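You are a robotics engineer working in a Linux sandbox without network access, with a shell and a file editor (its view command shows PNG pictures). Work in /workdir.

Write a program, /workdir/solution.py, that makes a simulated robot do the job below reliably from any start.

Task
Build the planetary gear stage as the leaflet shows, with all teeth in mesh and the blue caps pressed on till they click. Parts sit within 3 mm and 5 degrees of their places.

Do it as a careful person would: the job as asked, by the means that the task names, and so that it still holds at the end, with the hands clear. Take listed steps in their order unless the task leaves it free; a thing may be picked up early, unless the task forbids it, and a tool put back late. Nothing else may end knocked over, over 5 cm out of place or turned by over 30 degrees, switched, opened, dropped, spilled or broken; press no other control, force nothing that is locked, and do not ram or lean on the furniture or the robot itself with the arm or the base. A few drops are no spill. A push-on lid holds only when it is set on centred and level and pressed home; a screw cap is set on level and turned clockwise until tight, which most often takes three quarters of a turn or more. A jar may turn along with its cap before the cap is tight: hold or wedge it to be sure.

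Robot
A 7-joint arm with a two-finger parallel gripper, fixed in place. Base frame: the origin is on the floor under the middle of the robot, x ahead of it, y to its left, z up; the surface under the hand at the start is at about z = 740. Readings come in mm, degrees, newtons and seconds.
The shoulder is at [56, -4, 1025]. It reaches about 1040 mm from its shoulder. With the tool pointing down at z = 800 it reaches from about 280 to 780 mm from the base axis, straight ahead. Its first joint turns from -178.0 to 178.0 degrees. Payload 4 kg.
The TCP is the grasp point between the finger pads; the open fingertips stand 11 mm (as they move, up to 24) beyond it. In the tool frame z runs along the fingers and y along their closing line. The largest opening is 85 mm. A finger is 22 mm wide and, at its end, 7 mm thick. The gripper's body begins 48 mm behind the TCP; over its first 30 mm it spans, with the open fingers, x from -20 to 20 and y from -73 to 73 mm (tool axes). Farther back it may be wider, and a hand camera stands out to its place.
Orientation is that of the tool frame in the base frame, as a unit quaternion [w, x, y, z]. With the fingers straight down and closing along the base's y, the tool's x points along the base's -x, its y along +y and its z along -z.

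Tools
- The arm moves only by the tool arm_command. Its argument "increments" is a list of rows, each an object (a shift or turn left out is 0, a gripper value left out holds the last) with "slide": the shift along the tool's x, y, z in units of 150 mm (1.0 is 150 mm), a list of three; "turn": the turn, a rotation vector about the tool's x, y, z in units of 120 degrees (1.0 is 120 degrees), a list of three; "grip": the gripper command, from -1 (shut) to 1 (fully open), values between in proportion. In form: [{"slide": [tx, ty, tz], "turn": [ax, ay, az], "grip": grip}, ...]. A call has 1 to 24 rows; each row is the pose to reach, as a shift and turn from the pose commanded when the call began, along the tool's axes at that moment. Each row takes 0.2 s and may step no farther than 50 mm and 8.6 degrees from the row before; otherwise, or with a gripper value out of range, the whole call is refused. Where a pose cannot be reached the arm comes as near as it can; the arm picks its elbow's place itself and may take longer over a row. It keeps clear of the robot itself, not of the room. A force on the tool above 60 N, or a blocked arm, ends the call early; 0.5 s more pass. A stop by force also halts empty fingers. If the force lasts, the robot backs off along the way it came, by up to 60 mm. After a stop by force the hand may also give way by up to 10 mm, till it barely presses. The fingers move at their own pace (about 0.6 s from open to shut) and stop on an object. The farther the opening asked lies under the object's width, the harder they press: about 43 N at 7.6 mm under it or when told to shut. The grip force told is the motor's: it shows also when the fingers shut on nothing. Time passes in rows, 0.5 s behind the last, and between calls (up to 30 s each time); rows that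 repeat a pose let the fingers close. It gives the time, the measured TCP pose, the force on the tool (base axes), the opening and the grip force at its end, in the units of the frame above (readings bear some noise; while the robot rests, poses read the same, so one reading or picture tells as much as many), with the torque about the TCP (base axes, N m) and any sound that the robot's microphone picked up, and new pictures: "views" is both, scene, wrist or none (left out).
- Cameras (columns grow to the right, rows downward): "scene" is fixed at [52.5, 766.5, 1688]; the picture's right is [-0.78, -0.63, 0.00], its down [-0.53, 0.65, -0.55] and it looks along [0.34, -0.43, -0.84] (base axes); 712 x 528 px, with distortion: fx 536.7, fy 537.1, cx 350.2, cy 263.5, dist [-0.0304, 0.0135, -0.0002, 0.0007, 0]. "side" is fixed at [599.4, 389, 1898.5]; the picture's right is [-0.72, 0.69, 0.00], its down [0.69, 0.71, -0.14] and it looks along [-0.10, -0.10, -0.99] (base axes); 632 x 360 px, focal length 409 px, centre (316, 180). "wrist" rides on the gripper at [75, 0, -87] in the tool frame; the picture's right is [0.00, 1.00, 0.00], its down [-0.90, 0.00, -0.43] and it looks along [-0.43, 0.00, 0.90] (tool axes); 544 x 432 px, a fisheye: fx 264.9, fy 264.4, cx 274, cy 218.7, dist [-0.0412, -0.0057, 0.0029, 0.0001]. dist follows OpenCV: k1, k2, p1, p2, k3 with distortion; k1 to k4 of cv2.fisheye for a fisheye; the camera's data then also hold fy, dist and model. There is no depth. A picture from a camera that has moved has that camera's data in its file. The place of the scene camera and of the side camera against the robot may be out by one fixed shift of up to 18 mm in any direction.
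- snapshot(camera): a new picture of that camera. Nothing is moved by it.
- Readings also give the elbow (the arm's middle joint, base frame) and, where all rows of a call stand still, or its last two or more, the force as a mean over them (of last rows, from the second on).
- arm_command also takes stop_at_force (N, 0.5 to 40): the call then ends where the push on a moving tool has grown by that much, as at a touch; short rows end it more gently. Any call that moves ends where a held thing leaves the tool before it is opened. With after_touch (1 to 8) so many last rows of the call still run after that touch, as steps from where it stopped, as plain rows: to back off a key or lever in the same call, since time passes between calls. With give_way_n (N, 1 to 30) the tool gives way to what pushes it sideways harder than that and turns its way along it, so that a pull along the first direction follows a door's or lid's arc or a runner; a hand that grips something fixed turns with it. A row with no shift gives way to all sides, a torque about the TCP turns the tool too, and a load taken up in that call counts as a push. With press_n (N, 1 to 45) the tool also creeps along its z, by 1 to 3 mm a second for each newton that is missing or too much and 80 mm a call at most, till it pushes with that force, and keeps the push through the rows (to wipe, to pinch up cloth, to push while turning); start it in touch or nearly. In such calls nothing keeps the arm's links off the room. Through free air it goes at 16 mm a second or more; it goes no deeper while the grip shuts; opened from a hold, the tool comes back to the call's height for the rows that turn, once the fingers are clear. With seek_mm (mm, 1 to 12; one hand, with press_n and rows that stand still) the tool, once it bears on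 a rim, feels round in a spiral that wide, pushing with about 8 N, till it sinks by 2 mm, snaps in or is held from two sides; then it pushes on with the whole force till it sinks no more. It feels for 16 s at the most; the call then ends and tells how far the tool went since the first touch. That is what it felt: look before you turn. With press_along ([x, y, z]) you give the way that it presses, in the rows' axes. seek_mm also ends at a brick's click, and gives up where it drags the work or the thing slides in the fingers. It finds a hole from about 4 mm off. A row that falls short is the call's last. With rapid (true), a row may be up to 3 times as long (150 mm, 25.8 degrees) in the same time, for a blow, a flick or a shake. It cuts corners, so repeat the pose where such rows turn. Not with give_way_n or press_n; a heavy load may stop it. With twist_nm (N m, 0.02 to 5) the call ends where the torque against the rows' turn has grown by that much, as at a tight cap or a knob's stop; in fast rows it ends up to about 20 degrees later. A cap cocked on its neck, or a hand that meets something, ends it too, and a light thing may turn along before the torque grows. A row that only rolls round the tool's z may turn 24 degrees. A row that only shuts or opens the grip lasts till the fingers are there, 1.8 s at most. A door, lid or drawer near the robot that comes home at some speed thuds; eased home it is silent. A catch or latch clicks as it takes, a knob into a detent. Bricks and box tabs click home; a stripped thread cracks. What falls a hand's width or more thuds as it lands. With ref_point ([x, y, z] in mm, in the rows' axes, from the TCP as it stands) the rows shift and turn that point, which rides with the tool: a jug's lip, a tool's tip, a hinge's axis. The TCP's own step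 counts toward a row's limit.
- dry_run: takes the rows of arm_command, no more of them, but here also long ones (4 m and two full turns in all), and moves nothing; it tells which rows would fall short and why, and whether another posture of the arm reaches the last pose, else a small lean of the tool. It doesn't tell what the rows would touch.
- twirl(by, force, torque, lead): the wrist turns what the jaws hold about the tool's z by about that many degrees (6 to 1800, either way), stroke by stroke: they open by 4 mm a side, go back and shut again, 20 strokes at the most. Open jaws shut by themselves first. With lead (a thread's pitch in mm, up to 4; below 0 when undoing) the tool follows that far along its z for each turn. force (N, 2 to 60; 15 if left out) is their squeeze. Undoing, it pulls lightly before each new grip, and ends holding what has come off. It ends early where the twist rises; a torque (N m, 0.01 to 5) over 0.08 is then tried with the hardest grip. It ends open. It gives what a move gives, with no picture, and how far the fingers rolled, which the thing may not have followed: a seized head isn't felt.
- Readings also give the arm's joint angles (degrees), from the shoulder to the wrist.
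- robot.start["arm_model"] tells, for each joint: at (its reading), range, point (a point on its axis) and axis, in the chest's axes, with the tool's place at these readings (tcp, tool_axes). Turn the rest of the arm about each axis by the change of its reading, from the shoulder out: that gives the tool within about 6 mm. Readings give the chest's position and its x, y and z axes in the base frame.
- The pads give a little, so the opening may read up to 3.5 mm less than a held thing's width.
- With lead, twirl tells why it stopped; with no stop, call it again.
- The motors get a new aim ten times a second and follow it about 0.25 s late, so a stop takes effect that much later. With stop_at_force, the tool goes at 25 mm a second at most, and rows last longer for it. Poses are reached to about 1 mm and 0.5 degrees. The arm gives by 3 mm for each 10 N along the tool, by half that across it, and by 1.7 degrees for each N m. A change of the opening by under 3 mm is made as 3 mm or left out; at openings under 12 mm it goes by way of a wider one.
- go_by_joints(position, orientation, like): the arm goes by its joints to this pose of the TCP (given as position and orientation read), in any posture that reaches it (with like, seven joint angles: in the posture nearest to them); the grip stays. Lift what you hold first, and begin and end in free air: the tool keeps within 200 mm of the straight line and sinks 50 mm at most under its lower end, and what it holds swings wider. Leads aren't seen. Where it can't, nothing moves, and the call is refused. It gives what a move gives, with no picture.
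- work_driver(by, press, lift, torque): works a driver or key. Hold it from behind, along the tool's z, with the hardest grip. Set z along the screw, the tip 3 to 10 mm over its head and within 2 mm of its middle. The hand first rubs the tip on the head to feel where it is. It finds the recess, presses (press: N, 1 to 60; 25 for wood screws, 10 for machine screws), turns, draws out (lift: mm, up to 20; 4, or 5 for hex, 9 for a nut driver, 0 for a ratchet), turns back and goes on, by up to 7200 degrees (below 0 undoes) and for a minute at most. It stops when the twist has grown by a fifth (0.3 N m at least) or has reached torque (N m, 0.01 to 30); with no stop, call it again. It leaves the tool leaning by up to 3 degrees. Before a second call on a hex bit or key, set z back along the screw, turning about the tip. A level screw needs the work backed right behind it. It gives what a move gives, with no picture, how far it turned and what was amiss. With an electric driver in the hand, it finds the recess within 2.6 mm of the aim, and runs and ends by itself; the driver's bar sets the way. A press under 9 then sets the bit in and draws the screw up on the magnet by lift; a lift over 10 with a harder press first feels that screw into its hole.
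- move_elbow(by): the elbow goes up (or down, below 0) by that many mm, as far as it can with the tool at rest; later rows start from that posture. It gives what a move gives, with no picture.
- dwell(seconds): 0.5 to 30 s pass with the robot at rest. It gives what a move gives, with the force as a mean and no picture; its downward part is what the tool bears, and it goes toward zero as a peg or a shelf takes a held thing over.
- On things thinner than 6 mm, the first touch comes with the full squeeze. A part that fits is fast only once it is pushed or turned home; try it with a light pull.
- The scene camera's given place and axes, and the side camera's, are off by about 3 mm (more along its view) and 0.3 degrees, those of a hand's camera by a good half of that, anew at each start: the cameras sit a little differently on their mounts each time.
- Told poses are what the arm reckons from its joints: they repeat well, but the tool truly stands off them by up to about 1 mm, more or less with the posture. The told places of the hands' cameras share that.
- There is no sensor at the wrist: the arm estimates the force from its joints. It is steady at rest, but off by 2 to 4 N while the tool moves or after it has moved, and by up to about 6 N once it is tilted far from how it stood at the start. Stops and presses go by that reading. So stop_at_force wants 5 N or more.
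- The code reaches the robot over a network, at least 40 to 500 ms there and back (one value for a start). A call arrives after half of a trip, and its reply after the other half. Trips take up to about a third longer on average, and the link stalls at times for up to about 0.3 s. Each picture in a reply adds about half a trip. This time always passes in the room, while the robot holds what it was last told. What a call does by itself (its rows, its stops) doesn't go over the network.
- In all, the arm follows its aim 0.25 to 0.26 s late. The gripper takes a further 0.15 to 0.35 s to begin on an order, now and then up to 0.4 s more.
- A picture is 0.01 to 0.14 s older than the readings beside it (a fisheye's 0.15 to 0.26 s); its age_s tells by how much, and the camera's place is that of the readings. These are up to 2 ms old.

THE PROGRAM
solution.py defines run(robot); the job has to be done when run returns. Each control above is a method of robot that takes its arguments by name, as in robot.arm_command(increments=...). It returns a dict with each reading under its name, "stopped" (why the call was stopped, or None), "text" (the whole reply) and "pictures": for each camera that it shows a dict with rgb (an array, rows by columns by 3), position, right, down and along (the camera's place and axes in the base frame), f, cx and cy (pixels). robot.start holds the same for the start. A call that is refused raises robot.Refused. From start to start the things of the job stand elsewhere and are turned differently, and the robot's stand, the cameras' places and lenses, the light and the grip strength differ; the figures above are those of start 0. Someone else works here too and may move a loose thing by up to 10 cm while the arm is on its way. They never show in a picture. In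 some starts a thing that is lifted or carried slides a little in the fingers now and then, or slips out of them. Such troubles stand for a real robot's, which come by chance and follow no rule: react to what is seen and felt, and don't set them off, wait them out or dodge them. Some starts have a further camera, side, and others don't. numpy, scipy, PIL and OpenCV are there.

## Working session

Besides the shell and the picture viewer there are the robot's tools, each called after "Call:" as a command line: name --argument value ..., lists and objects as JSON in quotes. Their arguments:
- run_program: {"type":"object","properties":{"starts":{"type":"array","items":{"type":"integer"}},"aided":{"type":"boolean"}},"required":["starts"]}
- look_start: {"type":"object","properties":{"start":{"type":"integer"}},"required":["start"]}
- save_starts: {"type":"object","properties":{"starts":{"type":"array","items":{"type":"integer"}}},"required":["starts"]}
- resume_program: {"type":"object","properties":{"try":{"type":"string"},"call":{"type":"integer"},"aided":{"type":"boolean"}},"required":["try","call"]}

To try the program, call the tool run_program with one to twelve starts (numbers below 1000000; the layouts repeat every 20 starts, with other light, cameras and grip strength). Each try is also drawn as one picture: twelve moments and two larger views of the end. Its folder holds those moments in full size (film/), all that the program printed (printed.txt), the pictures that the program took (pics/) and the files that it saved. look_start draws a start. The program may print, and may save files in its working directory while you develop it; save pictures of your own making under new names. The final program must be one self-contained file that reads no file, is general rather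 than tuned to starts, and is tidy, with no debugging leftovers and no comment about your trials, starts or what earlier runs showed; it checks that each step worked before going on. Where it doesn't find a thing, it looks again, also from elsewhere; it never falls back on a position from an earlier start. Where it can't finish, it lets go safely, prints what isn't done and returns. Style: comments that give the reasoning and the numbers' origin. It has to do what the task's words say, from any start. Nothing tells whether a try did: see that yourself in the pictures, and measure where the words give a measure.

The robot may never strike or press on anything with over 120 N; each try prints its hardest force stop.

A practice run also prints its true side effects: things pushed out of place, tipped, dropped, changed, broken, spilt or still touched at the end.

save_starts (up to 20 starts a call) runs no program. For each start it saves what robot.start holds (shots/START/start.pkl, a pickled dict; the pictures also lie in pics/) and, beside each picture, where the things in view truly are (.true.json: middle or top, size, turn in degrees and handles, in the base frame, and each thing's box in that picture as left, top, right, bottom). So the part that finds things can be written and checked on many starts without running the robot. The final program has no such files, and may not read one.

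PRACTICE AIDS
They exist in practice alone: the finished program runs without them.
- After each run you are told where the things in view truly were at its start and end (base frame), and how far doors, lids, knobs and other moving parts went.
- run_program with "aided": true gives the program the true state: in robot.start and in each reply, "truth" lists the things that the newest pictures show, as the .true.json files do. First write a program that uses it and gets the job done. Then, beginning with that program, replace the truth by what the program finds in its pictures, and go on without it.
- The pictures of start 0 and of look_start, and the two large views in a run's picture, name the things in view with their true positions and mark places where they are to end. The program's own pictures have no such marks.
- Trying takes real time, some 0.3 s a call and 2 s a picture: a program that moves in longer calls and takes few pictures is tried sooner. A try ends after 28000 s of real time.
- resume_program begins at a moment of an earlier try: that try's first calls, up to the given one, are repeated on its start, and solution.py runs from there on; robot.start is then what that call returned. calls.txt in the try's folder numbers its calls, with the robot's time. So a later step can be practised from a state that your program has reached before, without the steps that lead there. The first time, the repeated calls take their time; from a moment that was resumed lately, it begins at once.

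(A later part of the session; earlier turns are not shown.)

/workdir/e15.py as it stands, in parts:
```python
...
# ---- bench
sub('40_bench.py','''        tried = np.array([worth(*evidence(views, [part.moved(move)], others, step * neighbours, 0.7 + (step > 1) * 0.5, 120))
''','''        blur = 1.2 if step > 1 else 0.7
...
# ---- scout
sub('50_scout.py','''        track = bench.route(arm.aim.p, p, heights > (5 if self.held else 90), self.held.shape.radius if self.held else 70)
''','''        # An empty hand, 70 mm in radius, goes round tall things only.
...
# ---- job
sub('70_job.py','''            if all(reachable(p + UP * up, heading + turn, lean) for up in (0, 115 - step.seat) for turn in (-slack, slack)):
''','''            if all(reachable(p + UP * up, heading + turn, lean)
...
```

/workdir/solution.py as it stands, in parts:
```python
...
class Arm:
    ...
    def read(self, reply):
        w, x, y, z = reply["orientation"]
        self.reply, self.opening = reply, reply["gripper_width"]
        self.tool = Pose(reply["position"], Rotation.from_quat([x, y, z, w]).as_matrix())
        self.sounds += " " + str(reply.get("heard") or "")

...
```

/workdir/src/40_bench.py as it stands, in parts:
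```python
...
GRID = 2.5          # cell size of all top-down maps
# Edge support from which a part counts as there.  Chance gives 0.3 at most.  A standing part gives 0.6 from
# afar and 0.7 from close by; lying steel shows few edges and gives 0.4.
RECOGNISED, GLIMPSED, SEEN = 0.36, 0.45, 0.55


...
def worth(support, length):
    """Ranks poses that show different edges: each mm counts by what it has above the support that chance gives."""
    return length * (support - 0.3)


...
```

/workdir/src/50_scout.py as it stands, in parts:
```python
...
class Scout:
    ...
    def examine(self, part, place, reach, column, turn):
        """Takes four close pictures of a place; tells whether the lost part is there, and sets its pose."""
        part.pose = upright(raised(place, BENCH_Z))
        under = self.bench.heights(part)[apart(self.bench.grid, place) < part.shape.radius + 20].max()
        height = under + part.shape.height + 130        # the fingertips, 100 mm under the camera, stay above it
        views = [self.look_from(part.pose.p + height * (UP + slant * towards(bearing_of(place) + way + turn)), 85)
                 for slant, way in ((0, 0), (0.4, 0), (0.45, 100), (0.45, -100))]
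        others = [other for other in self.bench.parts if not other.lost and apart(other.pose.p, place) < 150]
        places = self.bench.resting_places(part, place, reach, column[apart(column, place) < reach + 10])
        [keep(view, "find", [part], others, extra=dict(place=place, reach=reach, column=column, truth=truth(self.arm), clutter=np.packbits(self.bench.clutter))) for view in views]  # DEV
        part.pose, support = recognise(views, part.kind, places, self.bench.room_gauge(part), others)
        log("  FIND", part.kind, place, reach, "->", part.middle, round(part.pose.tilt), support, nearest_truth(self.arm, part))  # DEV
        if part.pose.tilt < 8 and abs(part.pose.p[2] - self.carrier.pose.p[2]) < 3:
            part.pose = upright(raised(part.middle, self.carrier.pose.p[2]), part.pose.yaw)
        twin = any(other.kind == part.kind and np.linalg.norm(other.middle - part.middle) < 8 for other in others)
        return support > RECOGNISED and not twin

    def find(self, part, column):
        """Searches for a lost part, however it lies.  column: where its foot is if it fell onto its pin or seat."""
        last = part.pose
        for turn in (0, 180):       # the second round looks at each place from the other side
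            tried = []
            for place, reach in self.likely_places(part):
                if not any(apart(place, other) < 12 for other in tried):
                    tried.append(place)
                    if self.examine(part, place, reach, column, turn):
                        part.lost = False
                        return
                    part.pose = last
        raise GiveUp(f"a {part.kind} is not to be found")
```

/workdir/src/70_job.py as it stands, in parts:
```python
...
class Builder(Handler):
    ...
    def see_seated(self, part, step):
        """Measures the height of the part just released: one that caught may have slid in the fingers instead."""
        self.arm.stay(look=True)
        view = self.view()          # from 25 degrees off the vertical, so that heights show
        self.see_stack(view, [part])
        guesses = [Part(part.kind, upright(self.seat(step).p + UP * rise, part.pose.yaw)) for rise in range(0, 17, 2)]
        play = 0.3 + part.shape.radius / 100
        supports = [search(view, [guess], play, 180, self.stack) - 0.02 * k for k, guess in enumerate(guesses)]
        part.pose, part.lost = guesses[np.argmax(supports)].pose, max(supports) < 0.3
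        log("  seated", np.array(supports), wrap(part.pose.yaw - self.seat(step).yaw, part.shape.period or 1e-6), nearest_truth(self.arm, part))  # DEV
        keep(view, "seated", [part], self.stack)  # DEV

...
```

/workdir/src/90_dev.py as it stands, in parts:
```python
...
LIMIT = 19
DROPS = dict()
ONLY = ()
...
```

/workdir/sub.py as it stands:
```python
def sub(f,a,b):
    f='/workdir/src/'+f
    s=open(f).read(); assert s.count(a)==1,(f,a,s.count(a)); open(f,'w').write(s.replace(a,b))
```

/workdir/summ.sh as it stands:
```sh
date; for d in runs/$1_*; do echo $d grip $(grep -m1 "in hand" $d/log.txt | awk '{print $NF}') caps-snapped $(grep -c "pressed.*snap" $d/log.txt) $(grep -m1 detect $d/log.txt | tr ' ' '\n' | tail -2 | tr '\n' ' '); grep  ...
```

Call:
run_program --starts '[1,5,8,12,15]' --aided true

```text
start 1: the program ran to its end; ended at 295 s after 81 calls; force stops 0; side effects: none; picture: runs/037_start1/film.png
truly, at the start (base frame, mm): planet carrier middle [510.0, 369.0, 773.0], turned -45.0 degrees; sealed bearing middle [526.0, 94.0, 745.0], turned 92.0 degrees; sealed bearing middle [668.0, 382.0, 745.0], turned -143.0 degrees; sun gear middle [428.0, 185.0, 778.0], turned -23.0 degrees; bronze planet bush middle [640.0, 343.0, 755.0], turned -36.0 degrees; planet gear middle [216.0, 503.0, 752.0], turned 95.0 degrees; bronze planet bush middle [640.0, -1.0, 755.0], turned 35.0 degrees; planet gear middle [289.0, 690.0, 752.0], turned 155.0 degrees; bronze planet bush middle [606.0, 231.0, 755.0], turned 99.0 degrees; planet gear middle [141.0, 543.0, 752.0], turned -113.0 degrees; bronze planet bush middle [507.0, 200.0, 755.0], turned -179.0 degrees; planet gear middle [257.0, 345.0, 752.0], turned -170.0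 degrees; ring gear middle [377.0, 548.0, 748.0], turned 14.0 degrees; carrier plate middle [364.0, 287.0, 749.0], turned 132.0 degrees; coupling hub middle [859.0, -4.0, 754.0], turned 158.0 degrees; red coupling star middle [855.0, 150.0, 746.0], turned -69.0 degrees
truly, at the end (base frame, mm): planet carrier middle [510.0, 369.0, 773.0], turned -45.0 degrees; sealed bearing middle [526.0, 94.0, 745.0], turned 92.0 degrees; sealed bearing middle [510.0, 369.0, 760.0], turned -174.0 degrees; sun gear middle [510.0, 369.0, 792.0], turned -16.0 degrees; bronze planet bush middle [640.0, 343.0, 755.0], turned -36.0 degrees; planet gear middle [216.0, 503.0, 752.0], turned 95.0 degrees; bronze planet bush middle [640.0, -1.0, 755.0], turned 35.0 degrees; planet gear middle [289.0, 690.0, 752.0], turned 155.0 degrees; bronze planet bush middle [606.0, 231.0, 755.0], turned 99.0 degrees; planet gear middle [141.0, 543.0, 752.0], turned -113.0 degrees; bronze planet bush middle [507.0, 200.0, 755.0], turned -179.0 degrees; planet gear middle [257.0, 345.0, 752.0], turned -170.0 degrees; ring gear middle [377.0, 548.0, 748.0], turned 14.0 degrees; carrier plate middle [364.0, 287.0, 749.0], turned 132.0 degrees; coupling hub middle [859.0, -4.0, 754.0], turned 158.0 degrees; red coupling star middle [855.0, 150.0, 746.0], turned -69.0 degrees
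  forced drop carry
The gear stage is built.

start 5: the program ran to its end; ended at 260 s after 70 calls; force stops 0; side effects: none; picture: runs/037_start5/film.png
truly, at the start (base frame, mm): planet carrier middle [606.0, 206.0, 773.0], turned -170.0 degrees; sealed bearing middle [397.0, 157.0, 745.0], turned -111.0 degrees; sealed bearing middle [471.0, 120.0, 745.0], turned -34.0 degrees; sun gear middle [723.0, -146.0, 778.0], turned 99.0 degrees; bronze planet bush middle [571.0, 56.0, 755.0], turned 109.0 degrees; planet gear middle [589.0, 590.0, 752.0], turned 115.0 degrees; bronze planet bush middle [455.0, -160.0, 755.0], turned -141.0 degrees; planet gear middle [507.0, 513.0, 752.0], turned 136.0 degrees; bronze planet bush middle [480.0, -113.0, 755.0], turned -75.0 degrees; planet gear middle [485.0, 601.0, 752.0], turned -4.0 degrees; bronze planet bush middle [523.0, -212.0, 755.0], turned 110.0 degrees; planet gear middle [548.0, 708.0, 752.0], turned 36.0 degrees; ring gear middle [595.0, 381.0, 748.0], turned 0.0 degrees; carrier plate middle [445.0, 344.0, 749.0], turned -107.0 degrees; coupling hub middle [586.0, -288.0, 754.0], turned -148.0 degrees; red coupling star middle [583.0, -49.0, 746.0], turned -6.0 degrees
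truly, at the end (base frame, mm): planet carrier middle [606.0, 206.0, 773.0], turned -170.0 degrees; sealed bearing middle [397.0, 157.0, 745.0], turned -111.0 degrees; sealed bearing middle [606.0, 206.0, 760.0], turned 5.0 degrees; sun gear middle [607.0, 206.0, 792.0], turned 120.0 degrees; bronze planet bush middle [571.0, 56.0, 755.0], turned 109.0 degrees; planet gear middle [589.0, 590.0, 752.0], turned 115.0 degrees; bronze planet bush middle [455.0, -160.0, 755.0], turned -141.0 degrees; planet gear middle [507.0, 513.0, 752.0], turned 136.0 degrees; bronze planet bush middle [480.0, -113.0, 755.0], turned -75.0 degrees; planet gear middle [485.0, 601.0, 752.0], turned -4.0 degrees; bronze planet bush middle [523.0, -212.0, 755.0], turned 110.0 degrees; planet gear middle [548.0, 708.0, 752.0], turned 36.0 degrees; ring gear middle [595.0, 381.0, 748.0], turned 0.0 degrees; carrier plate middle [445.0, 344.0, 749.0], turned -107.0 degrees; coupling hub middle [586.0, -288.0, 754.0], turned -148.0 degrees; red coupling star middle [583.0, -49.0, 746.0], turned -6.0 degrees
  forced drop carry
The gear stage is built.

start 8: the program ran to its end; ended at 268 s after 74 calls; force stops 0; side effects: none; picture: runs/037_start8/film.png
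truly, at the start (base frame, mm): planet carrier middle [430.0, 376.0, 773.0], turned 137.0 degrees; sealed bearing middle [307.0, 328.0, 745.0], turned -109.0 degrees; sealed bearing middle [606.0, 89.0, 745.0], turned 85.0 degrees; sun gear middle [376.0, 217.0, 778.0], turned 29.0 degrees; bronze planet bush middle [839.0, 139.0, 755.0], turned -159.0 degrees; planet gear middle [204.0, 633.0, 752.0], turned 80.0 degrees; bronze planet bush middle [650.0, -32.0, 755.0], turned -53.0 degrees; planet gear middle [224.0, 501.0, 752.0], turned -102.0 degrees; bronze planet bush middle [716.0, 350.0, 755.0], turned -147.0 degrees; planet gear middle [115.0, 470.0, 752.0], turned -6.0 degrees; bronze planet bush middle [499.0, 167.0, 755.0], turned 5.0 degrees; planet gear middle [137.0, 557.0, 752.0], turned -179.0 degrees; ring gear middle [327.0, 567.0, 748.0], turned 41.0 degrees; carrier plate middle [197.0, 393.0, 749.0], turned 137.0 degrees; coupling hub middle [549.0, 465.0, 754.0], turned -55.0 degrees; red coupling star middle [816.0, 80.0, 746.0], turned 69.0 degrees
truly, at the end (base frame, mm): planet carrier middle [430.0, 376.0, 773.0], turned 137.0 degrees; sealed bearing middle [430.0, 376.0, 760.0], turned -163.0 degrees; sealed bearing middle [606.0, 89.0, 745.0], turned 85.0 degrees; sun gear middle [430.0, 376.0, 792.0], turned -41.0 degrees; bronze planet bush middle [839.0, 139.0, 755.0], turned -159.0 degrees; planet gear middle [204.0, 633.0, 752.0], turned 80.0 degrees; bronze planet bush middle [650.0, -32.0, 755.0], turned -53.0 degrees; planet gear middle [224.0, 501.0, 752.0], turned -102.0 degrees; bronze planet bush middle [716.0, 350.0, 755.0], turned -147.0 degrees; planet gear middle [115.0, 470.0, 752.0], turned -6.0 degrees; bronze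 planet bush middle [499.0, 167.0, 755.0], turned 5.0 degrees; planet gear middle [137.0, 557.0, 752.0], turned -179.0 degrees; ring gear middle [327.0, 567.0, 748.0], turned 41.0 degrees; carrier plate middle [197.0, 393.0, 749.0], turned 137.0 degrees; coupling hub middle [549.0, 465.0, 754.0], turned -55.0 degrees; red coupling star middle [816.0, 80.0, 746.0], turned 69.0 degrees
  forced drop carry
The gear stage is built.

start 12: the program ran to its end; ended at 426 s after 102 calls; force stops 0; side effects: none; picture: runs/037_start12/film.png
truly, at the start (base frame, mm): planet carrier middle [503.0, 375.0, 773.0], turned -46.0 degrees; sealed bearing middle [878.0, 35.0, 745.0], turned -147.0 degrees; sealed bearing middle [575.0, 531.0, 745.0], turned 119.0 degrees; sun gear middle [636.0, 177.0, 778.0], turned -171.0 degrees; bronze planet bush middle [475.0, 161.0, 755.0], turned -95.0 degrees; planet gear middle [440.0, 731.0, 752.0], turned -73.0 degrees; bronze planet bush middle [701.0, 74.0, 755.0], turned -88.0 degrees; planet gear middle [122.0, 487.0, 752.0], turned -12.0 degrees; bronze planet bush middle [760.0, 83.0, 755.0], turned 27.0 degrees; planet gear middle [249.0, 563.0, 752.0], turned 46.0 degrees; bronze planet bush middle [410.0, 159.0, 755.0], turned -48.0 degrees; planet gear middle [214.0, 503.0, 752.0], turned -64.0 degrees; ring gear middle [400.0, 549.0, 748.0], turned -122.0 degrees; carrier plate middle [277.0, 372.0, 749.0], turned 21.0 degrees; coupling hub middle [361.0, 294.0, 754.0], turned 77.0 degrees; red coupling star middle [546.0, 170.0, 746.0], turned 42.0 degrees
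truly, at the end (base frame, mm): planet carrier middle [503.0, 375.0, 773.0], turned -46.0 degrees; sealed bearing middle [878.0, 35.0, 745.0], turned -147.0 degrees; sealed bearing middle [503.0, 375.0, 760.0], turned 73.0 degrees; sun gear middle [503.0, 375.0, 792.0], turned -166.0 degrees; bronze planet bush middle [475.0, 161.0, 755.0], turned -95.0 degrees; planet gear middle [440.0, 731.0, 752.0], turned -73.0 degrees; bronze planet bush middle [701.0, 74.0, 755.0], turned -88.0 degrees; planet gear middle [122.0, 487.0, 752.0], turned -12.0 degrees; bronze planet bush middle [760.0, 83.0, 755.0], turned 27.0 degrees; planet gear middle [249.0, 563.0, 752.0], turned 46.0 degrees; bronze planet bush middle [410.0, 159.0, 755.0], turned -48.0 degrees; planet gear middle [214.0, 503.0, 752.0], turned -64.0 degrees; ring gear middle [400.0, 549.0, 748.0], turned -122.0 degrees; carrier plate middle [277.0, 372.0, 749.0], turned 21.0 degrees; coupling hub middle [361.0, 294.0, 754.0], turned 77.0 degrees; red coupling star middle [546.0, 170.0, 746.0], turned 42.0 degrees
  forced drop carry
The gear stage is built.

start 15: the program ran to its end; ended at 250 s after 64 calls; force stops 0; side effects: none; picture: runs/037_start15/film.png
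truly, at the start (base frame, mm): planet carrier middle [580.0, 163.0, 773.0], turned -3.0 degrees; sealed bearing middle [466.0, -113.0, 745.0], turned -170.0 degrees; sealed bearing middle [377.0, -185.0, 745.0], turned 165.0 degrees; sun gear middle [591.0, -163.0, 778.0], turned 60.0 degrees; bronze planet bush middle [670.0, -196.0, 755.0], turned -171.0 degrees; planet gear middle [417.0, 212.0, 752.0], turned 85.0 degrees; bronze planet bush middle [773.0, -131.0, 755.0], turned -64.0 degrees; planet gear middle [372.0, 420.0, 752.0], turned 109.0 degrees; bronze planet bush middle [438.0, -316.0, 755.0], turned 1.0 degrees; planet gear middle [511.0, 540.0, 752.0], turned 32.0 degrees; bronze planet bush middle [469.0, 2.0, 755.0], turned -106.0 degrees; planet gear middle [684.0, 606.0, 752.0], turned 85.0 degrees; ring gear middle [609.0, 402.0, 748.0], turned -39.0 degrees; carrier plate middle [430.0, 312.0, 749.0], turned 173.0 degrees; coupling hub middle [410.0, 135.0, 754.0], turned -143.0 degrees; red coupling star middle [528.0, 15.0, 746.0], turned 37.0 degrees
truly, at the end (base frame, mm): planet carrier middle [580.0, 163.0, 773.0], turned -3.0 degrees; sealed bearing middle [581.0, 163.0, 760.0], turned -113.0 degrees; sealed bearing middle [377.0, -185.0, 745.0], turned 165.0 degrees; sun gear middle [581.0, 163.0, 792.0], turned 131.0 degrees; bronze planet bush middle [670.0, -196.0, 755.0], turned -171.0 degrees; planet gear middle [417.0, 212.0, 752.0], turned 85.0 degrees; bronze planet bush middle [773.0, -131.0, 755.0], turned -64.0 degrees; planet gear middle [372.0, 420.0, 752.0], turned 109.0 degrees; bronze planet bush middle [438.0, -316.0, 755.0], turned 1.0 degrees; planet gear middle [511.0, 540.0, 752.0], turned 32.0 degrees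; bronze planet bush middle [469.0, 2.0, 755.0], turned -106.0 degrees; planet gear middle [684.0, 606.0, 752.0], turned 85.0 degrees; ring gear middle [609.0, 402.0, 748.0], turned -39.0 degrees; carrier plate middle [430.0, 312.0, 749.0], turned 173.0 degrees; coupling hub middle [410.0, 135.0, 754.0], turned -143.0 degrees; red coupling star middle [528.0, 15.0, 746.0], turned 37.0 degrees
  forced drop carry
The gear stage is built.
```

```bash
cd /workdir && bash summ.sh 037
```

```text
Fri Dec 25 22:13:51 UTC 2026
runs/037_start1 grip 44.2 caps-snapped 0 cap:0.78 ring:0.69
  FORCED DROP carry sun [  0.01  -0.   159.85] None
  FIND sun [455.74 255.12 760.  ] 22.75 -> [452.93 248.62 753.94] 101 0.65 TRUE off [ 0.93 -0.38 -0.06] tilt 102
  grasp sun range 496 tilt 101 room 6.9 turn -150 lean -40 shift 0 (15, 48)
runs/037_start12 grip 35.0 caps-snapped 0 planet:0.76 ring:0.72
  FORCED DROP carry sun [ -0.14  -0.22 149.39] None
  FIND sun [493.51 286.1  760.  ] 15.95 -> [491.03 289.05 769.15] 135 0.34 TRUE off [ 0.03  0.05 -0.85] tilt 133
  FIND sun [497.98 309.13 784.91] 26.96 -> [490.96 288.88 768.28] 135 0.43 TRUE off [-0.04 -0.12 -1.72] tilt 133
  grasp sun range 540 tilt 135 room 9.9 turn 38 lean 35 shift 0 (15, 48)
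  SET DOWN sun [641.17 149.26 780.36] turn 91 lean -10 False
  FIND sun [637.7  160.09 760.  ] 22.05 -> [640.46 152.57 754.82] 101 0.6 TRUE off [ 0.46 -0.43  0.82] tilt 102
  grasp sun range 600 tilt 101 room 12.0 turn -92 lean -50 shift 0 (15, 48)
runs/037_start15 grip 32.9 caps-snapped 0 ring:0.79 cap:0.76
  FORCED DROP carry sun [ 107.34 -148.44  126.8 ] None
  FIND sun [679.13 -87.28 760.  ] 20.74 -> [679.76 -81.35 776.92] 0 0.94 TRUE off [-0.24 -0.35 -1.08] tilt 0
runs/037_start5 grip 35.6 caps-snapped 0 cap:0.77 planet:0.73
  FORCED DROP carry sun [ 115.08 -176.79  124.64] None
  FIND sun [673.75 -30.68 760.  ] 20.7 -> [663.42 -18.74 762.57] 82 0.47 TRUE off [0.42 0.26 2.57] tilt 83
  grasp sun range 630 tilt 82 room 2.8 turn -43 lean 30 shift 0 (15, 48)
runs/037_start8 grip 36.4 caps-snapped 0 cap:0.79 ring:0.74
  FORCED DROP carry sun [-11.4  -31.45 159.44] None
  FIND sun [398.66 285.12 760.  ] 19.54 -> [400.08 288.9  776.9 ] 0 0.91 TRUE off [ 0.08 -0.1  -1.1 ] tilt 0
```

```bash
cd /workdir && python - <<'E'
from sub import sub
sub('40_bench.py','''# Edge support from which a part counts as there.  Chance gives 0.3 at most.  A standing part gives 0.6 from
# afar and 0.7 from close by; lying steel shows few edges and gives 0.4.
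RECOGNISED, GLIMPSED, SEEN = 0.36, 0.45, 0.55
''','''# Levels of edge support.  A part that is not there stays under CHANCE.  Lying steel shows few edges and gives
# about 0.4; a standing part gives 0.6 from afar and 0.7 from close by.
CHANCE, RECOGNISED, GLIMPSED, SEEN = 0.3, 0.36, 0.45, 0.55
''')
sub('40_bench.py','''    return length * (support - 0.3)''','''    return length * (support - CHANCE)''')
sub('50_scout.py','''        """Takes four close pictures of a place; tells whether the lost part is there, and sets its pose."""''',
'''        """Fits a lost part's pose to four close pictures of a place; gives the support for it."""''')
sub('50_scout.py','''        return support > RECOGNISED and not twin
''','''        return 0 if twin else support
''')
sub('50_scout.py','''        for turn in (0, 180):       # the second round looks at each place from the other side
''','''        # The second round looks at each place from the other side, and is content with less.
        for turn, least in ((0, RECOGNISED), (180, CHANCE)):
''')
sub('50_scout.py','''                    if self.examine(part, place, reach, column, turn):
''','''                    if self.examine(part, place, reach, column, turn) > least:
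''')
sub('70_job.py','''max(supports) < 0.3
''','''max(supports) < CHANCE
''')
E
cat src/*.py | sed 's/^DROPS = dict()/DROPS = dict(carry=0.55, stack=0.15)/' > solution.py; python -c "import ast;ast.parse(open('solution.py').read())" && grep -n "^DROPS\|^ONLY\|^LIMIT" solution.py
```

```text
1722:LIMIT = 19
1723:DROPS = dict(carry=0.55, stack=0.15)
1724:ONLY = ()
```

Call:
run_program --starts '[24,30,37]' --aided true

```text
start 24: the program ran to its end; ended at 1308 s after 351 calls; force stops 0; side effects: none; picture: runs/038_start24/film.png
truly, at the start (base frame, mm): planet carrier middle [443.0, 370.0, 773.0], turned -37.0 degrees; sealed bearing middle [286.0, 329.0, 745.0], turned 88.0 degrees; sealed bearing middle [351.0, 260.0, 745.0], turned 43.0 degrees; sun gear middle [748.0, 137.0, 778.0], turned 122.0 degrees; bronze planet bush middle [576.0, 435.0, 755.0], turned -92.0 degrees; planet gear middle [139.0, 502.0, 752.0], turned 89.0 degrees; bronze planet bush middle [646.0, 209.0, 755.0], turned -135.0 degrees; planet gear middle [68.0, 552.0, 752.0], turned -156.0 degrees; bronze planet bush middle [600.0, 197.0, 755.0], turned 117.0 degrees; planet gear middle [99.0, 648.0, 752.0], turned -78.0 degrees; bronze planet bush middle [669.0, -44.0, 755.0], turned -112.0 degrees; planet gear middle [203.0, 616.0, 752.0], turned -92.0 degrees; ring gear middle [350.0, 568.0, 748.0], turned -67.0 degrees; carrier plate middle [244.0, 443.0, 749.0], turned -67.0 degrees; coupling hub middle [753.0, 310.0, 754.0], turned 87.0 degrees; red coupling star middle [660.0, 394.0, 746.0], turned -104.0 degrees
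truly, at the end (base frame, mm): planet carrier middle [443.0, 370.0, 773.0], turned -37.0 degrees; sealed bearing middle [286.0, 329.0, 745.0], turned 88.0 degrees; sealed bearing middle [443.0, 371.0, 759.0], turned 11.0 degrees; sun gear middle [443.0, 371.0, 792.0], turned 175.0 degrees; bronze planet bush middle [471.0, 349.0, 775.0], turned 156.0 degrees; planet gear middle [471.0, 350.0, 778.0], turned -39.0 degrees; bronze planet bush middle [415.0, 391.0, 775.0], turned -14.0 degrees; planet gear middle [415.0, 392.0, 778.0], turned -107.0 degrees; bronze planet bush middle [464.0, 398.0, 775.0], turned -146.0 degrees; planet gear middle [422.0, 343.0, 778.0], turned 75.0 degrees; bronze planet bush middle [422.0, 342.0, 775.0], turned 55.0 degrees; planet gear middle [464.0, 398.0, 778.0], turned -107.0 degrees; ring gear middle [444.0, 371.0, 774.0], turned -111.0 degrees; carrier plate middle [443.0, 371.0, 800.0], turned -127.0 degrees; coupling hub middle [753.0, 310.0, 754.0], turned 87.0 degrees; red coupling star middle [660.0, 394.0, 746.0], turned -104.0 degrees
  forced drop stack
  forced drop carry
  the fingers did not get the sun
  forced drop carry
  forced drop carry
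  forced drop carry
  forced drop carry
  forced drop carry
  forced drop carry
Stopped because the carrier is gone. Not fitted: plate, cap, cap, cap, cap, bearing, hub, star.

start 30: the program ran to its end; ended at 698 s after 124 calls; force stops 0; side effects: none; picture: runs/038_start30/film.png
truly, at the start (base frame, mm): planet carrier middle [372.0, 473.0, 773.0], turned 95.0 degrees; sealed bearing middle [210.0, 357.0, 745.0], turned -105.0 degrees; sealed bearing middle [557.0, -40.0, 745.0], turned -116.0 degrees; sun gear middle [427.0, 256.0, 778.0], turned 65.0 degrees; bronze planet bush middle [654.0, 361.0, 755.0], turned -127.0 degrees; planet gear middle [19.0, 528.0, 752.0], turned 163.0 degrees; bronze planet bush middle [417.0, 190.0, 755.0], turned -61.0 degrees; planet gear middle [253.0, 821.0, 752.0], turned -31.0 degrees; bronze planet bush middle [517.0, 47.0, 755.0], turned -108.0 degrees; planet gear middle [119.0, 771.0, 752.0], turned -176.0 degrees; bronze planet bush middle [410.0, 94.0, 755.0], turned 108.0 degrees; planet gear middle [-74.0, 736.0, 752.0], turned -48.0 degrees; ring gear middle [231.0, 619.0, 748.0], turned -41.0 degrees; carrier plate middle [125.0, 421.0, 749.0], turned -13.0 degrees; coupling hub middle [271.0, 325.0, 754.0], turned 49.0 degrees; red coupling star middle [604.0, 65.0, 746.0], turned -39.0 degrees
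truly, at the end (base frame, mm): planet carrier middle [372.0, 473.0, 773.0], turned 95.0 degrees; sealed bearing middle [372.0, 473.0, 760.0], turned -115.0 degrees; sealed bearing middle [557.0, -40.0, 745.0], turned -116.0 degrees; sun gear middle [385.0, 496.0, 779.0], turned -157.0 degrees; bronze planet bush middle [654.0, 361.0, 755.0], turned -127.0 degrees; planet gear middle [19.0, 528.0, 752.0], turned 163.0 degrees; bronze planet bush middle [417.0, 190.0, 755.0], turned -61.0 degrees; planet gear middle [253.0, 821.0, 752.0], turned -31.0 degrees; bronze planet bush middle [517.0, 47.0, 755.0], turned -108.0 degrees; planet gear middle [119.0, 771.0, 752.0], turned -176.0 degrees; bronze planet bush middle [410.0, 94.0, 755.0], turned 108.0 degrees; planet gear middle [-74.0, 736.0, 752.0], turned -48.0 degrees; ring gear middle [231.0, 619.0, 748.0], turned -41.0 degrees; carrier plate middle [125.0, 421.0, 749.0], turned -13.0 degrees; coupling hub middle [271.0, 325.0, 754.0], turned 49.0 degrees; red coupling star middle [604.0, 65.0, 746.0], turned -39.0 degrees
  forced drop stack
  forced drop carry
Stopped because a sun is not to be found. Not fitted: sun, bush, bush, bush, bush, planet, planet, planet, planet, ring, plate, cap, cap, cap, cap, bearing, hub, star.

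start 37: the program ran to its end; ended at 1791 s after 499 calls; force stops 0; side effects: none; picture: runs/038_start37/film.png
truly, at the start (base frame, mm): planet carrier middle [468.0, 338.0, 773.0], turned 118.0 degrees; sealed bearing middle [277.0, 342.0, 745.0], turned 161.0 degrees; sealed bearing middle [518.0, 94.0, 745.0], turned -136.0 degrees; sun gear middle [398.0, 216.0, 778.0], turned -37.0 degrees; bronze planet bush middle [753.0, 398.0, 755.0], turned 91.0 degrees; planet gear middle [241.0, 553.0, 752.0], turned 149.0 degrees; bronze planet bush middle [624.0, 19.0, 755.0], turned 150.0 degrees; planet gear middle [239.0, 429.0, 752.0], turned -51.0 degrees; bronze planet bush middle [673.0, -78.0, 755.0], turned 43.0 degrees; planet gear middle [139.0, 585.0, 752.0], turned -57.0 degrees; bronze planet bush middle [630.0, 394.0, 755.0], turned -48.0 degrees; planet gear middle [154.0, 710.0, 752.0], turned 99.0 degrees; ring gear middle [375.0, 518.0, 748.0], turned -43.0 degrees; carrier plate middle [272.0, 687.0, 749.0], turned -38.0 degrees; coupling hub middle [585.0, 107.0, 754.0], turned -124.0 degrees; red coupling star middle [569.0, 237.0, 746.0], turned -21.0 degrees
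truly, at the end (base frame, mm): planet carrier middle [468.0, 338.0, 773.0], turned 118.0 degrees; sealed bearing middle [468.0, 338.0, 759.0], turned 178.0 degrees; sealed bearing middle [518.0, 94.0, 745.0], turned -136.0 degrees; sun gear middle [468.0, 338.0, 792.0], turned 3.0 degrees; bronze planet bush middle [452.0, 369.0, 775.0], turned 103.0 degrees; planet gear middle [452.0, 369.0, 778.0], turned -137.0 degrees; bronze planet bush middle [437.0, 322.0, 775.0], turned 33.0 degrees; planet gear middle [499.0, 355.0, 778.0], turned -90.0 degrees; bronze planet bush middle [484.0, 307.0, 775.0], turned -54.0 degrees; planet gear middle [437.0, 322.0, 778.0], turned 67.0 degrees; bronze planet bush middle [499.0, 355.0, 775.0], turned -48.0 degrees; planet gear middle [484.0, 307.0, 778.0], turned -66.0 degrees; ring gear middle [468.0, 339.0, 774.0], turned 9.0 degrees; carrier plate middle [468.0, 338.0, 800.0], turned -62.0 degrees; coupling hub middle [585.0, 107.0, 754.0], turned -124.0 degrees; red coupling star middle [569.0, 237.0, 746.0], turned -21.0 degrees
  forced drop carry
  forced drop carry
  forced drop carry
  forced drop carry
  forced drop carry
  forced drop carry
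  forced drop carry
  the part slipped
  forced drop carry
  the part slipped
  the part slipped
  the part slipped
  the part slipped
  the part slipped
  the part slipped
  the part slipped
  forced drop stack
Stopped because the carrier is gone. Not fitted: plate, cap, cap, cap, cap, bearing, hub, star.
```

```bash
cd /workdir; echo 24; sed -n '/== plate/,$p' runs/038_start24/log.txt | cut -c1-170 | head -40; echo 30;  sed -n '/== sun/,$p' runs/038_start30/log.txt | grep -v finalist | cut -c1-170 | head -50
```

```text
24
== plate None 1045.5
  joints [37.0, 39.5, -1.8, 92.3, 1.2, 48.1, -28.1]
  stack [-0.11  0.06  0.  ] -0.08 0.67
  grasp plate range 480 tilt 0 room 69.0 turn 1 lean 0 shift 0 (44, 8)
  see [ 1.52 -0.48  0.01] -0.69 0.98 1.0
  grasp plate range 480 tilt 0 room 69.0 turn 0 lean 0 shift 0 (44, 8)
  see [-0.14 -0.04  0.01] -0.04 0.93 0.97
  in hand [ 0.42 -0.12 30.18] 43.9 28.4
  FORCED DROP carry plate [ -0.15   0.07 146.29] None
  MISHAP forced drop carry None 1066.7
  joints [42.9, 38.7, -1.6, 81.5, 0.9, 60.1, -36.7]
  stack [ 0.32 -0.49  0.  ] -0.25 0.33
  carrier [-0.4  0.2  0. ] 0.32
  carrier [156.6 -24.8   0. ] 0.05
  carrier [  78.67 -422.84    0.  ] 0.04
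  carrier [-425.84   89.76    0.  ] 0.04
  carrier [-0.17 -0.24  0.  ] 0.28
  carrier [167.83 -22.24   0.  ] 0.04
  carrier [-129.67 -213.94    0.  ] 0.05
  carrier [  87.23 -437.04    0.  ] 0.07
  carrier [-459.19  111.32    0.  ] 0.04
  carrier [-0.46 -0.04  0.  ] 0.31
  carrier [149.04 -74.54   0.  ] 0.04
  carrier [136.04 256.96   0.  ] 0.09
  carrier [136.8  360.75   0.  ] 0.04
  carrier [137.14 251.47   0.  ] 0.1
  carrier [341.21  44.29   0.  ] 0.07
  carrier [ 201.68 -523.32    0.  ] 0.04
  carrier [ 516.38 -421.27    0.  ] 0.06
  carrier [ 0.17 -0.69  0.  ] 0.22
  carrier [190.67 -48.19   0.  ] 0.05
  carrier [-3.45  4.88  0.  ] 0.12
  carrier [154.31 -66.09   0.  ] 0.05
  carrier [ 162.59 -114.16    0.  ] 0.07
  carrier [336.75  -9.94   0.  ] 0.07
  carrier [ 135.49 -480.27    0.  ] 0.04
  carrier [-0.47 -0.34  0.  ] 0.22
  carrier [169.5  -21.68   0.  ] 0.14
  carrier [169.61  -4.01   0.  ] 0.11
  carrier [132.59 245.51   0.  ] 0.08
30
== sun None 141.6
  joints [43.2, 35.0, -5.5, 94.8, 3.9, 50.5, -3.0]
  stack [ 0.3   0.23 -0.  ] -0.04 0.91
  grasp sun range 446 tilt 0 room 42.4 turn 0 lean 0 shift 0 (15, 52)
  see [ 0.95  0.96 -0.04] 1.6 0.99 0.99
  grasp sun range 447 tilt 0 room 43.4 turn 0 lean 0 shift 0 (15, 52)
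  see [-0.   -0.03 -0.38] -0.04 0.85 0.94
  in hand [ 0.27  0.02 76.42] 14.4 23.1
  FORCED DROP carry sun [  0.39  -0.48 126.34] None
  MISHAP forced drop carry None 164.3
  joints [53.4, 44.2, -5.5, 74.9, 4.2, 61.2, -9.5]
  stack [ 0.14 -0.26 -0.  ] -0.02 0.82
  FIND sun [383.07 493.95 784.96] 25.12 -> [385.99 494.87 778.5 ] 98 0.2 TRUE off [ 0.99 -1.13 -0.5 ] tilt 101
  FIND sun [372.04 472.94 740.  ] 20 -> [365.76 450.87 766.23] 92 0.14 TRUE off [-19.24 -45.13 -12.77] tilt 101
  FIND sun [510.08 350.8  760.  ] 33.09 -> [525.7  338.84 753.06] 98 0.24 TRUE off [ 140.7  -157.16  -25.94] tilt 101
  FIND sun [515.74 340.17 760.  ] 33.14 -> [527.78 354.17 748.65] 110 0.24 TRUE off [ 142.78 -141.83  -30.35] tilt 101
  FIND sun [369.05 777.99 760.  ] 31.57 -> [379.03 748.28 821.97] 73 0.2 TRUE off [ -5.97 252.28  42.97] tilt 101
  FIND sun [524.1  365.19 760.  ] 25.94 -> [526.56 363.73 748.83] 84 0.25 TRUE off [ 141.56 -132.27  -30.17] tilt 101
  stack [-0.04 -0.18 -0.  ] 0.0 0.82
  FIND sun [384.72 496.65 784.96] 27.58 -> [380.59 521.3  772.22] 108 0.21 TRUE off [-4.41 25.3  -6.78] tilt 101
  FIND sun [372.04 472.94 740.  ] 20 -> [366.38 451.89 766.7 ] 107 0.18 TRUE off [-18.62 -44.11 -12.3 ] tilt 101
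  FIND sun [510.42 351.02 760.  ] 32.99 -> [501.03 367.56 761.84] 110 0.27 TRUE off [ 116.03 -128.44  -17.16] tilt 101
  FIND sun [368.92 777.98 760.  ] 31.44 -> [384.2  781.28 922.87] 80 0.14 TRUE off [ -0.8  285.28 143.87] tilt 101
  FIND sun [523.01 364.76 760.  ] 26.14 -> [501.17 367.8  760.71] 108 0.29 TRUE off [ 116.17 -128.2   -18.29] tilt 101
  joints [-4.0, 16.5, 5.5, 105.7, -2.5, 49.8, 2.6]
cpu 966.59
```

```bash
cd /workdir && echo 37; grep -E "==|FORCED|FIND|MISHAP|SET DOWN" runs/038_start37/log.txt | cut -c1-150 | sed -n '/== planet 3/,$p'; tail -22 runs/038_start37/log.txt | cut -c1-150; cat dev.py
```

```text
37
== planet 3 771.4
  SET DOWN planet [143.43 633.69 764.8 ] turn -0 lean 3 True
  FORCED DROP carry planet [-260.51  157.83   89.48] None
  MISHAP forced drop carry None 827.3
  FIND planet [166.82 561.53 752.  ] 22.61 -> [167.33 562.35 751.78] 0 0.92 TRUE off [ 0.33  0.35 -0.22] tilt 0
== ring None 897.7
  MISHAP the part slipped stopped in row 7: the held thing left the tool; the commanded pose is now the measured one 920.4
  FIND ring [400.24 483.97 748.  ] 32.94 -> [401.82 484.36 747.82] 0 0.86 TRUE off [-0.18  0.36 -0.18] tilt 0
  FORCED DROP carry ring [-78.04  33.7  140.98] None
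  MISHAP forced drop carry None 982.7
  FIND ring [379.67 400.5  748.  ] 30.4 -> [402.51 380.71 782.56] 34 0.73 TRUE off [-0.49 -0.29 -0.44] tilt 34
  SET DOWN ring [414.45 555.56 765.24] turn -90 lean -3 True
  MISHAP the part slipped stopped in row 8: the held thing left the tool; the commanded pose is now the measured one 1071.5
  FIND ring [350.99 475.54 748.  ] 32.94 -> [353.27 473.72 747.78] 0 0.88 TRUE off [ 0.27 -0.28 -0.22] tilt 0
  MISHAP the part slipped stopped in row 5: the held thing left the tool; the commanded pose is now the measured one 1130.5
  FIND ring [365.22 464.17 748.  ] 32.94 -> [366.13 464.43 748.01] 0 0.88 TRUE off [0.13 0.43 0.01] tilt 0
  MISHAP the part slipped stopped in row 6: the held thing left the tool; the commanded pose is now the measured one 1189.8
  FIND ring [356.05 458.19 748.  ] 32.62 -> [358.46 457.11 747.99] 0 0.88 TRUE off [ 0.46  0.11 -0.01] tilt 0
  MISHAP the part slipped stopped in row 7: the held thing left the tool; the commanded pose is now the measured one 1250.0
  FIND ring [346.5  449.27 748.  ] 32.97 -> [350.12 448.26 747.92] 0 0.87 TRUE off [ 0.12  0.26 -0.08] tilt 0
  MISHAP the part slipped stopped in row 7: the held thing left the tool; the commanded pose is now the measured one 1309.3
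  FIND ring [340.14 441.45 748.  ] 32.9 -> [343.54 441.19 747.72] 0 0.88 TRUE off [ 0.54  0.19 -0.28] tilt 0
  MISHAP the part slipped stopped in row 6: the held thing left the tool; the commanded pose is now the measured one 1368.8
  FIND ring [337.32 436.59 748.  ] 32.75 -> [340.84 436.31 748.04] 0 0.88 TRUE off [-0.16  0.31  0.04] tilt 0
  MISHAP the part slipped stopped in row 6: the held thing left the tool; the commanded pose is now the measured one 1429.3
  FIND ring [322.55 435.8  748.  ] 33.2 -> [327.27 435.72 748.02] 0 0.88 TRUE off [ 0.27 -0.28  0.02] tilt 0
== plate None 1505.8
  SET DOWN plate [252.25 609.75 770.04] turn -0 lean 3 True
  FORCED DROP stack plate [  0.05  -0.03 125.48] None
  MISHAP forced drop stack None 1563.2
  carrier [154.33 -68.7    0.  ] 0.04
  carrier [259.43 178.9    0.  ] 0.07
  carrier [231.68 153.64   0.  ] 0.09
  carrier [ 63.02 301.48   0.  ] 0.02
  carrier [ 171.35 -484.29    0.  ] 0.05
  carrier [ 398.71 -528.43    0.  ] 0.08
  carrier [0.14 0.3  0.  ] 0.23
  carrier [ 1.15 -2.85  0.  ] 0.2
  carrier [227.92 -91.64   0.  ] 0.07
  carrier [165.41 -97.91   0.  ] 0.08
  carrier [ 447.24 -535.91    0.  ] 0.05
  carrier [-1.25 -0.51  0.  ] 0.21
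  carrier [175.99 -23.66   0.  ] 0.14
  carrier [257.42 178.51   0.  ] 0.14
  carrier [  8.42 366.56   0.  ] 0.07
  carrier [-333.7   594.09    0.  ] 0.07
  carrier [-45.29 386.57   0.  ] 0.09
  carrier [-496.28  151.31    0.  ] 0.02
  carrier [-450.28  526.31    0.  ] 0.04
  carrier [-37.18  10.92   0.  ] 0.04
  joints [66.8, 20.9, -38.5, 104.7, 17.8, 51.7, -16.9]
cpu 836.43
import glob, pickle, json, sys, time, os
def log(*a): print(*[round(x,2) if isinstance(x,float) else x for x in a])
def keep(*a,**k): pass
def trace(*a): pass
def truth(*a): return []
def nearest_truth(*a): return ""
LIMIT=19
for f in sorted(glob.glob('/workdir/src/[0-%s]*.py'%os.environ.get('UPTO','8'))):
    exec(compile(open(f).read(),f,'exec'))
np.set_printoptions(precision=2,suppress=True,linewidth=200)
NAMES={'planet carrier':'carrier','sealed bearing':'bearing','sun gear':'sun','bronze planet bush':'bush','planet gear':'planet','ring gear':'ring','carrier plate':'plate','coupling hub':'hub','red coupling star':'star','blue pin cap':'cap'}
def draw(v,parts,others=(),centre=None,half=None,size=300,gain=1.2,dots=True):
    sh,pose=parts[0].shape,parts[0].pose
    X=pose.place(np.array([0,0,sh.height/2])) if centre is None else np.array(centre,float)
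    half=half or max(sh.radius*1.25,sh.height*0.55); uv=v.project(X); s=half*265/np.linalg.norm(X-v.camera.p); k=2*s/size
    im=cv2.warpAffine(np.ascontiguousarray(v.rgb[...,::-1]),np.array([[k,0,uv[0]-s],[0,k,uv[1]-s]]),(size,size),flags=cv2.INTER_CUBIC|cv2.WARP_INVERSE_MAP)
    im=np.clip(im*gain,0,255).astype(np.uint8)
    for it in parts if dots else []:
        o=Outline(v,it,[*parts,*others])
        if len(o.points)<2: continue
        gap,tr=o.misfit(1.0)
        for q,g,t in zip((o.pixels-(uv-s))/k,gap,tr):
            cv2.circle(im,(int(round(q[0]*8)),int(round(q[1]*8))),9,(0,255,0) if t>0.3 and abs(g)<0.8 else (0,0,255),-1,cv2.LINE_AA,3)
    return im
def sheet(name,ims,n):
    ims=list(ims); ims+=[ims[0]*0]*(-len(ims)%n)
    cv2.imwrite(name,np.vstack([np.hstack(ims[k:k+n]) for k in range(0,len(ims),n)]))
def load(run):
    out=[]
    for k in pickle.load(open(glob.glob(f'/workdir/runs/{run}/kept.pkl')[0],'rb')):
        pic=dict(rgb=cv2.imdecode(k['png'],1),f=k['focus'][0],fy=k['focus'][1],cx=k['middle'][0],cy=k['middle'][1],dist=k['lens'])
        tool=Pose(*k['tool'])
        v=View(pic,tool,k['opening'],tool.inverse()@Pose(*k['camera']))
        v.tag=k['tag']; v.parts=[Part(a,Pose(b,c)) for a,b,c in k['parts']]; v.others=[Part(a,Pose(b,c)) for a,b,c in k['others']]; v.extra=k.get('extra')
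        out.append(v)
    return out
```

```bash
cd /workdir && sed -n '/== ring/,/== plate/p' runs/038_start37/log.txt | grep -E "grasp|in hand|call|held|sunk|pressed|see " | cut -c1-170 | head -70; grep -H "in hand" runs/03[1258]*/log.txt | awk '$(NF-1)<14.5 && $(NF-1)>11' | awk '{print $1,$(NF-1),$NF}' | sort | uniq -c | awk '{print $2,$3,$4}' | tr '\n' ';' | sed 's/runs\///g; s/\/log.txt://g'
```

```text
  grasp ring range 606 tilt 0 room 79.0 turn 10 lean 0 shift 0 (14, 1)
  see [ 0.32 -0.87  0.52] 0.88 0.89 0.94
  grasp ring range 606 tilt 0 room 34.5 turn -10 lean 0 shift 0 (14, 1)
  see [ 0.12  0.1  -0.62] -0.03 0.87 0.91
  in hand [ -0.34 -59.04  25.19] 13.6 21.1
    call  [-71.8  115.11 -23.98] [ 1.2 -1.2 -0.6] row 7: the held thing left the tool;  
  MISHAP the part slipped stopped in row 7: the held thing left the tool; the commanded pose is now the measured one 920.4
  grasp ring range 593 tilt 0 room 81.6 turn 10 lean 0 shift 0 (14, 1)
  see [-0.19 -0.35 -0.  ] -0.04 0.88 0.93
  grasp ring range 592 tilt 0 room 81.6 turn 10 lean 0 shift 0 (14, 1)
  see [ 0.15  0.08 -0.67] 0.07 0.8 0.9
  in hand [-0.1  59.06 25.11] 13.9 20.9
  grasp ring range 514 tilt 34 room 22.6 turn -60 lean 30 shift 0 (14, 1)
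  in hand [ 1.02 59.2  24.71] 13.3 20.0
    call stop6 [0.35 0.44 5.66] [ 1.9 -1.  -1.2] row 18: the force on the tool changed 
  grasp ring range 600 tilt 0 room 26.0 turn -10 lean 0 shift 0 (14, 1)
  see [ 0.48 -0.57 -0.  ] 0.56 0.85 0.94
  grasp ring range 600 tilt 0 room 79.5 turn 10 lean 0 shift 0 (14, 1)
  see [ 0.25  0.08 -0.5 ] 0.05 0.79 0.86
  in hand [ 0.84 58.98 25.45] 13.3 20.9
    call  [-104.25   93.79  -19.72] [ 1.1 -0.6  0.4] row 8: the held thing left the tool;  
  MISHAP the part slipped stopped in row 8: the held thing left the tool; the commanded pose is now the measured one 1071.5
  grasp ring range 557 tilt 0 room 93.8 turn 10 lean 0 shift 0 (14, 1)
  see [-0.39 -0.17 -0.  ] -0.01 0.88 0.95
  grasp ring range 557 tilt 0 room 13.8 turn -10 lean 0 shift 0 (14, 1)
  see [ 0.14  0.16 -0.65] 0.03 0.86 0.88
  in hand [ -0.23 -59.16  25.28] 13.6 20.7
    call  [-113.77   99.64  -18.57] [ 0.2 -0.5 -1. ] row 5: the held thing left the tool;  
  MISHAP the part slipped stopped in row 5: the held thing left the tool; the commanded pose is now the measured one 1130.5
  grasp ring range 556 tilt 0 room 92.6 turn 10 lean 0 shift 0 (14, 1)
  see [-0.51 -0.21 -0.  ] -0.04 0.87 0.96
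  grasp ring range 556 tilt 0 room 92.8 turn 10 lean 0 shift 0 (14, 1)
  see [ 0.19  0.08 -0.72] 0.08 0.78 0.9
  in hand [ 0.03 59.15 25.33] 13.6 20.6
    call  [-104.57   93.44  -23.62] [-0.1  0.   0.1] row 6: the held thing left the tool;  
  MISHAP the part slipped stopped in row 6: the held thing left the tool; the commanded pose is now the measured one 1189.8
  grasp ring range 546 tilt 0 room 84.9 turn 10 lean 0 shift 0 (14, 1)
  see [-0.3  0.1 -0. ] -0.0 0.87 0.95
  grasp ring range 546 tilt 0 room 84.9 turn 10 lean 0 shift 0 (14, 1)
  see [ 0.15 -0.05 -0.17] 0.05 0.8 0.9
  in hand [ 1.49 58.76 24.42] 13.3 20.6
    call  [-98.87  81.74  -4.82] [ 0.2 -1.2  1. ] row 7: the held thing left the tool;  
  MISHAP the part slipped stopped in row 7: the held thing left the tool; the commanded pose is now the measured one 1250.0
  grasp ring range 534 tilt 0 room 79.5 turn 10 lean 0 shift 0 (14, 1)
  see [-0.1  -0.23 -0.  ] -0.06 0.88 0.96
  grasp ring range 534 tilt 0 room 79.5 turn 10 lean 0 shift 0 (14, 1)
  see [ 0.04  0.   -0.62] 0.04 0.8 0.92
  in hand [-1.38 58.9  25.  ] 13.3 20.0
    call  [-100.62   84.5     0.84] [-0.4 -0.8 -0.3] row 7: the held thing left the tool;  
  MISHAP the part slipped stopped in row 7: the held thing left the tool; the commanded pose is now the measured one 1309.3
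  grasp ring range 524 tilt 0 room 79.5 turn 10 lean 0 shift 0 (14, 1)
  see [-0.14 -0.21 -0.  ] 0.08 0.88 0.93
  grasp ring range 524 tilt 0 room 79.5 turn 10 lean 0 shift 0 (14, 1)
  see [ 0.18 -0.05 -0.12] -0.02 0.81 0.91
  in hand [-0.02 59.18 24.6 ] 13.3 20.8
    call  [-107.58   84.84   -7.49] [-0.7  0.  -1. ] row 6: the held thing left the tool;  
  MISHAP the part slipped stopped in row 6: the held thing left the tool; the commanded pose is now the measured one 1368.8
  grasp ring range 519 tilt 0 room 79.5 turn 10 lean 0 shift 0 (14, 1)
  see [-0.09 -0.05 -0.  ] -0.0 0.88 0.95
  grasp ring range 519 tilt 0 room 79.5 turn 10 lean 0 shift 0 (14, 1)
  see [ 0.15  0.08 -0.38] 0.07 0.79 0.91
  in hand [-0.89 58.92 25.26] 13.3 21.2
    call  [-105.99   80.66   -4.63] [-0.5 -0.9 -0.4] row 6: the held thing left the tool;  
  MISHAP the part slipped stopped in row 6: the held thing left the tool; the commanded pose is now the measured one 1429.3
  grasp ring range 511 tilt 0 room 79.5 turn 10 lean 0 shift 0 (14, 1)
  see [-0.78  0.37 -0.  ] -0.04 0.87 0.94
  grasp ring range 511 tilt 0 room 12.2 turn -10 lean 0 shift 0 (14, 1)
  see [ 0.15 -0.12 -0.67] 0.01 0.86 0.91
  in hand [  0.11 -59.45  24.48] 13.6 21.1
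  held [2.88 0.39 2.45] [-2.03  0.4   3.75] 2 1.5 0.52 0.82 [0.48 0.17 0.28 0.52 0.18 0.39 0.44 0.19] TRUE off [-0.57  0.48  0.4 ] tilt 2
031_start12 13.9 34.5;031_start12 14.4 34.9;031_start18 13.5 23.4;031_start19 13.5 31.4;031_start9 14.1 33.9;031_start9 14.4 33.6;031_start9 14.4 33.7;032_start41 13.2 23.2;032_start41 13.6 23.0;032_start41 14.4 22.9;032_start43 13.6 22.8;032_start43 14.3 22.7;032_start51 13.6 37.5;032_start58 14.0 20.8;032_start58 14.4 20.6;032_start58 14.4 20.9;032_start59 14.0 43.1;032_start59 14.4 44.3;035_start20 14.0 41.0;035_start20 14.4 41.0;035_start21 13.7 29.9;035_start21 14.4 29.6;035_start22 13.9 24.0;035_start38 14.0 20.0;035_start38 14.4 19.8;035_start38 14.4 20.3;035_start39 13.9 27.0;035_start46 13.3 31.4;038_start24 14.0 29.0;038_start24 14.4 28.6;038_start24 14.4 28.7;038_start24 14.4 28.9;038_start30 14.4 23.1;038_start37 13.3 20.0;038_start37 13.3 20.6;038_start37 13.3 20.8;038_start37 13.3 20.9;038_start37 13.3 21.2;038_start37 13.6 20.6;038_start37 13.6 20.7;038_start37 13.6 21.1;038_start37 13.9 20.9;038_start37 14.3 20.9;
```

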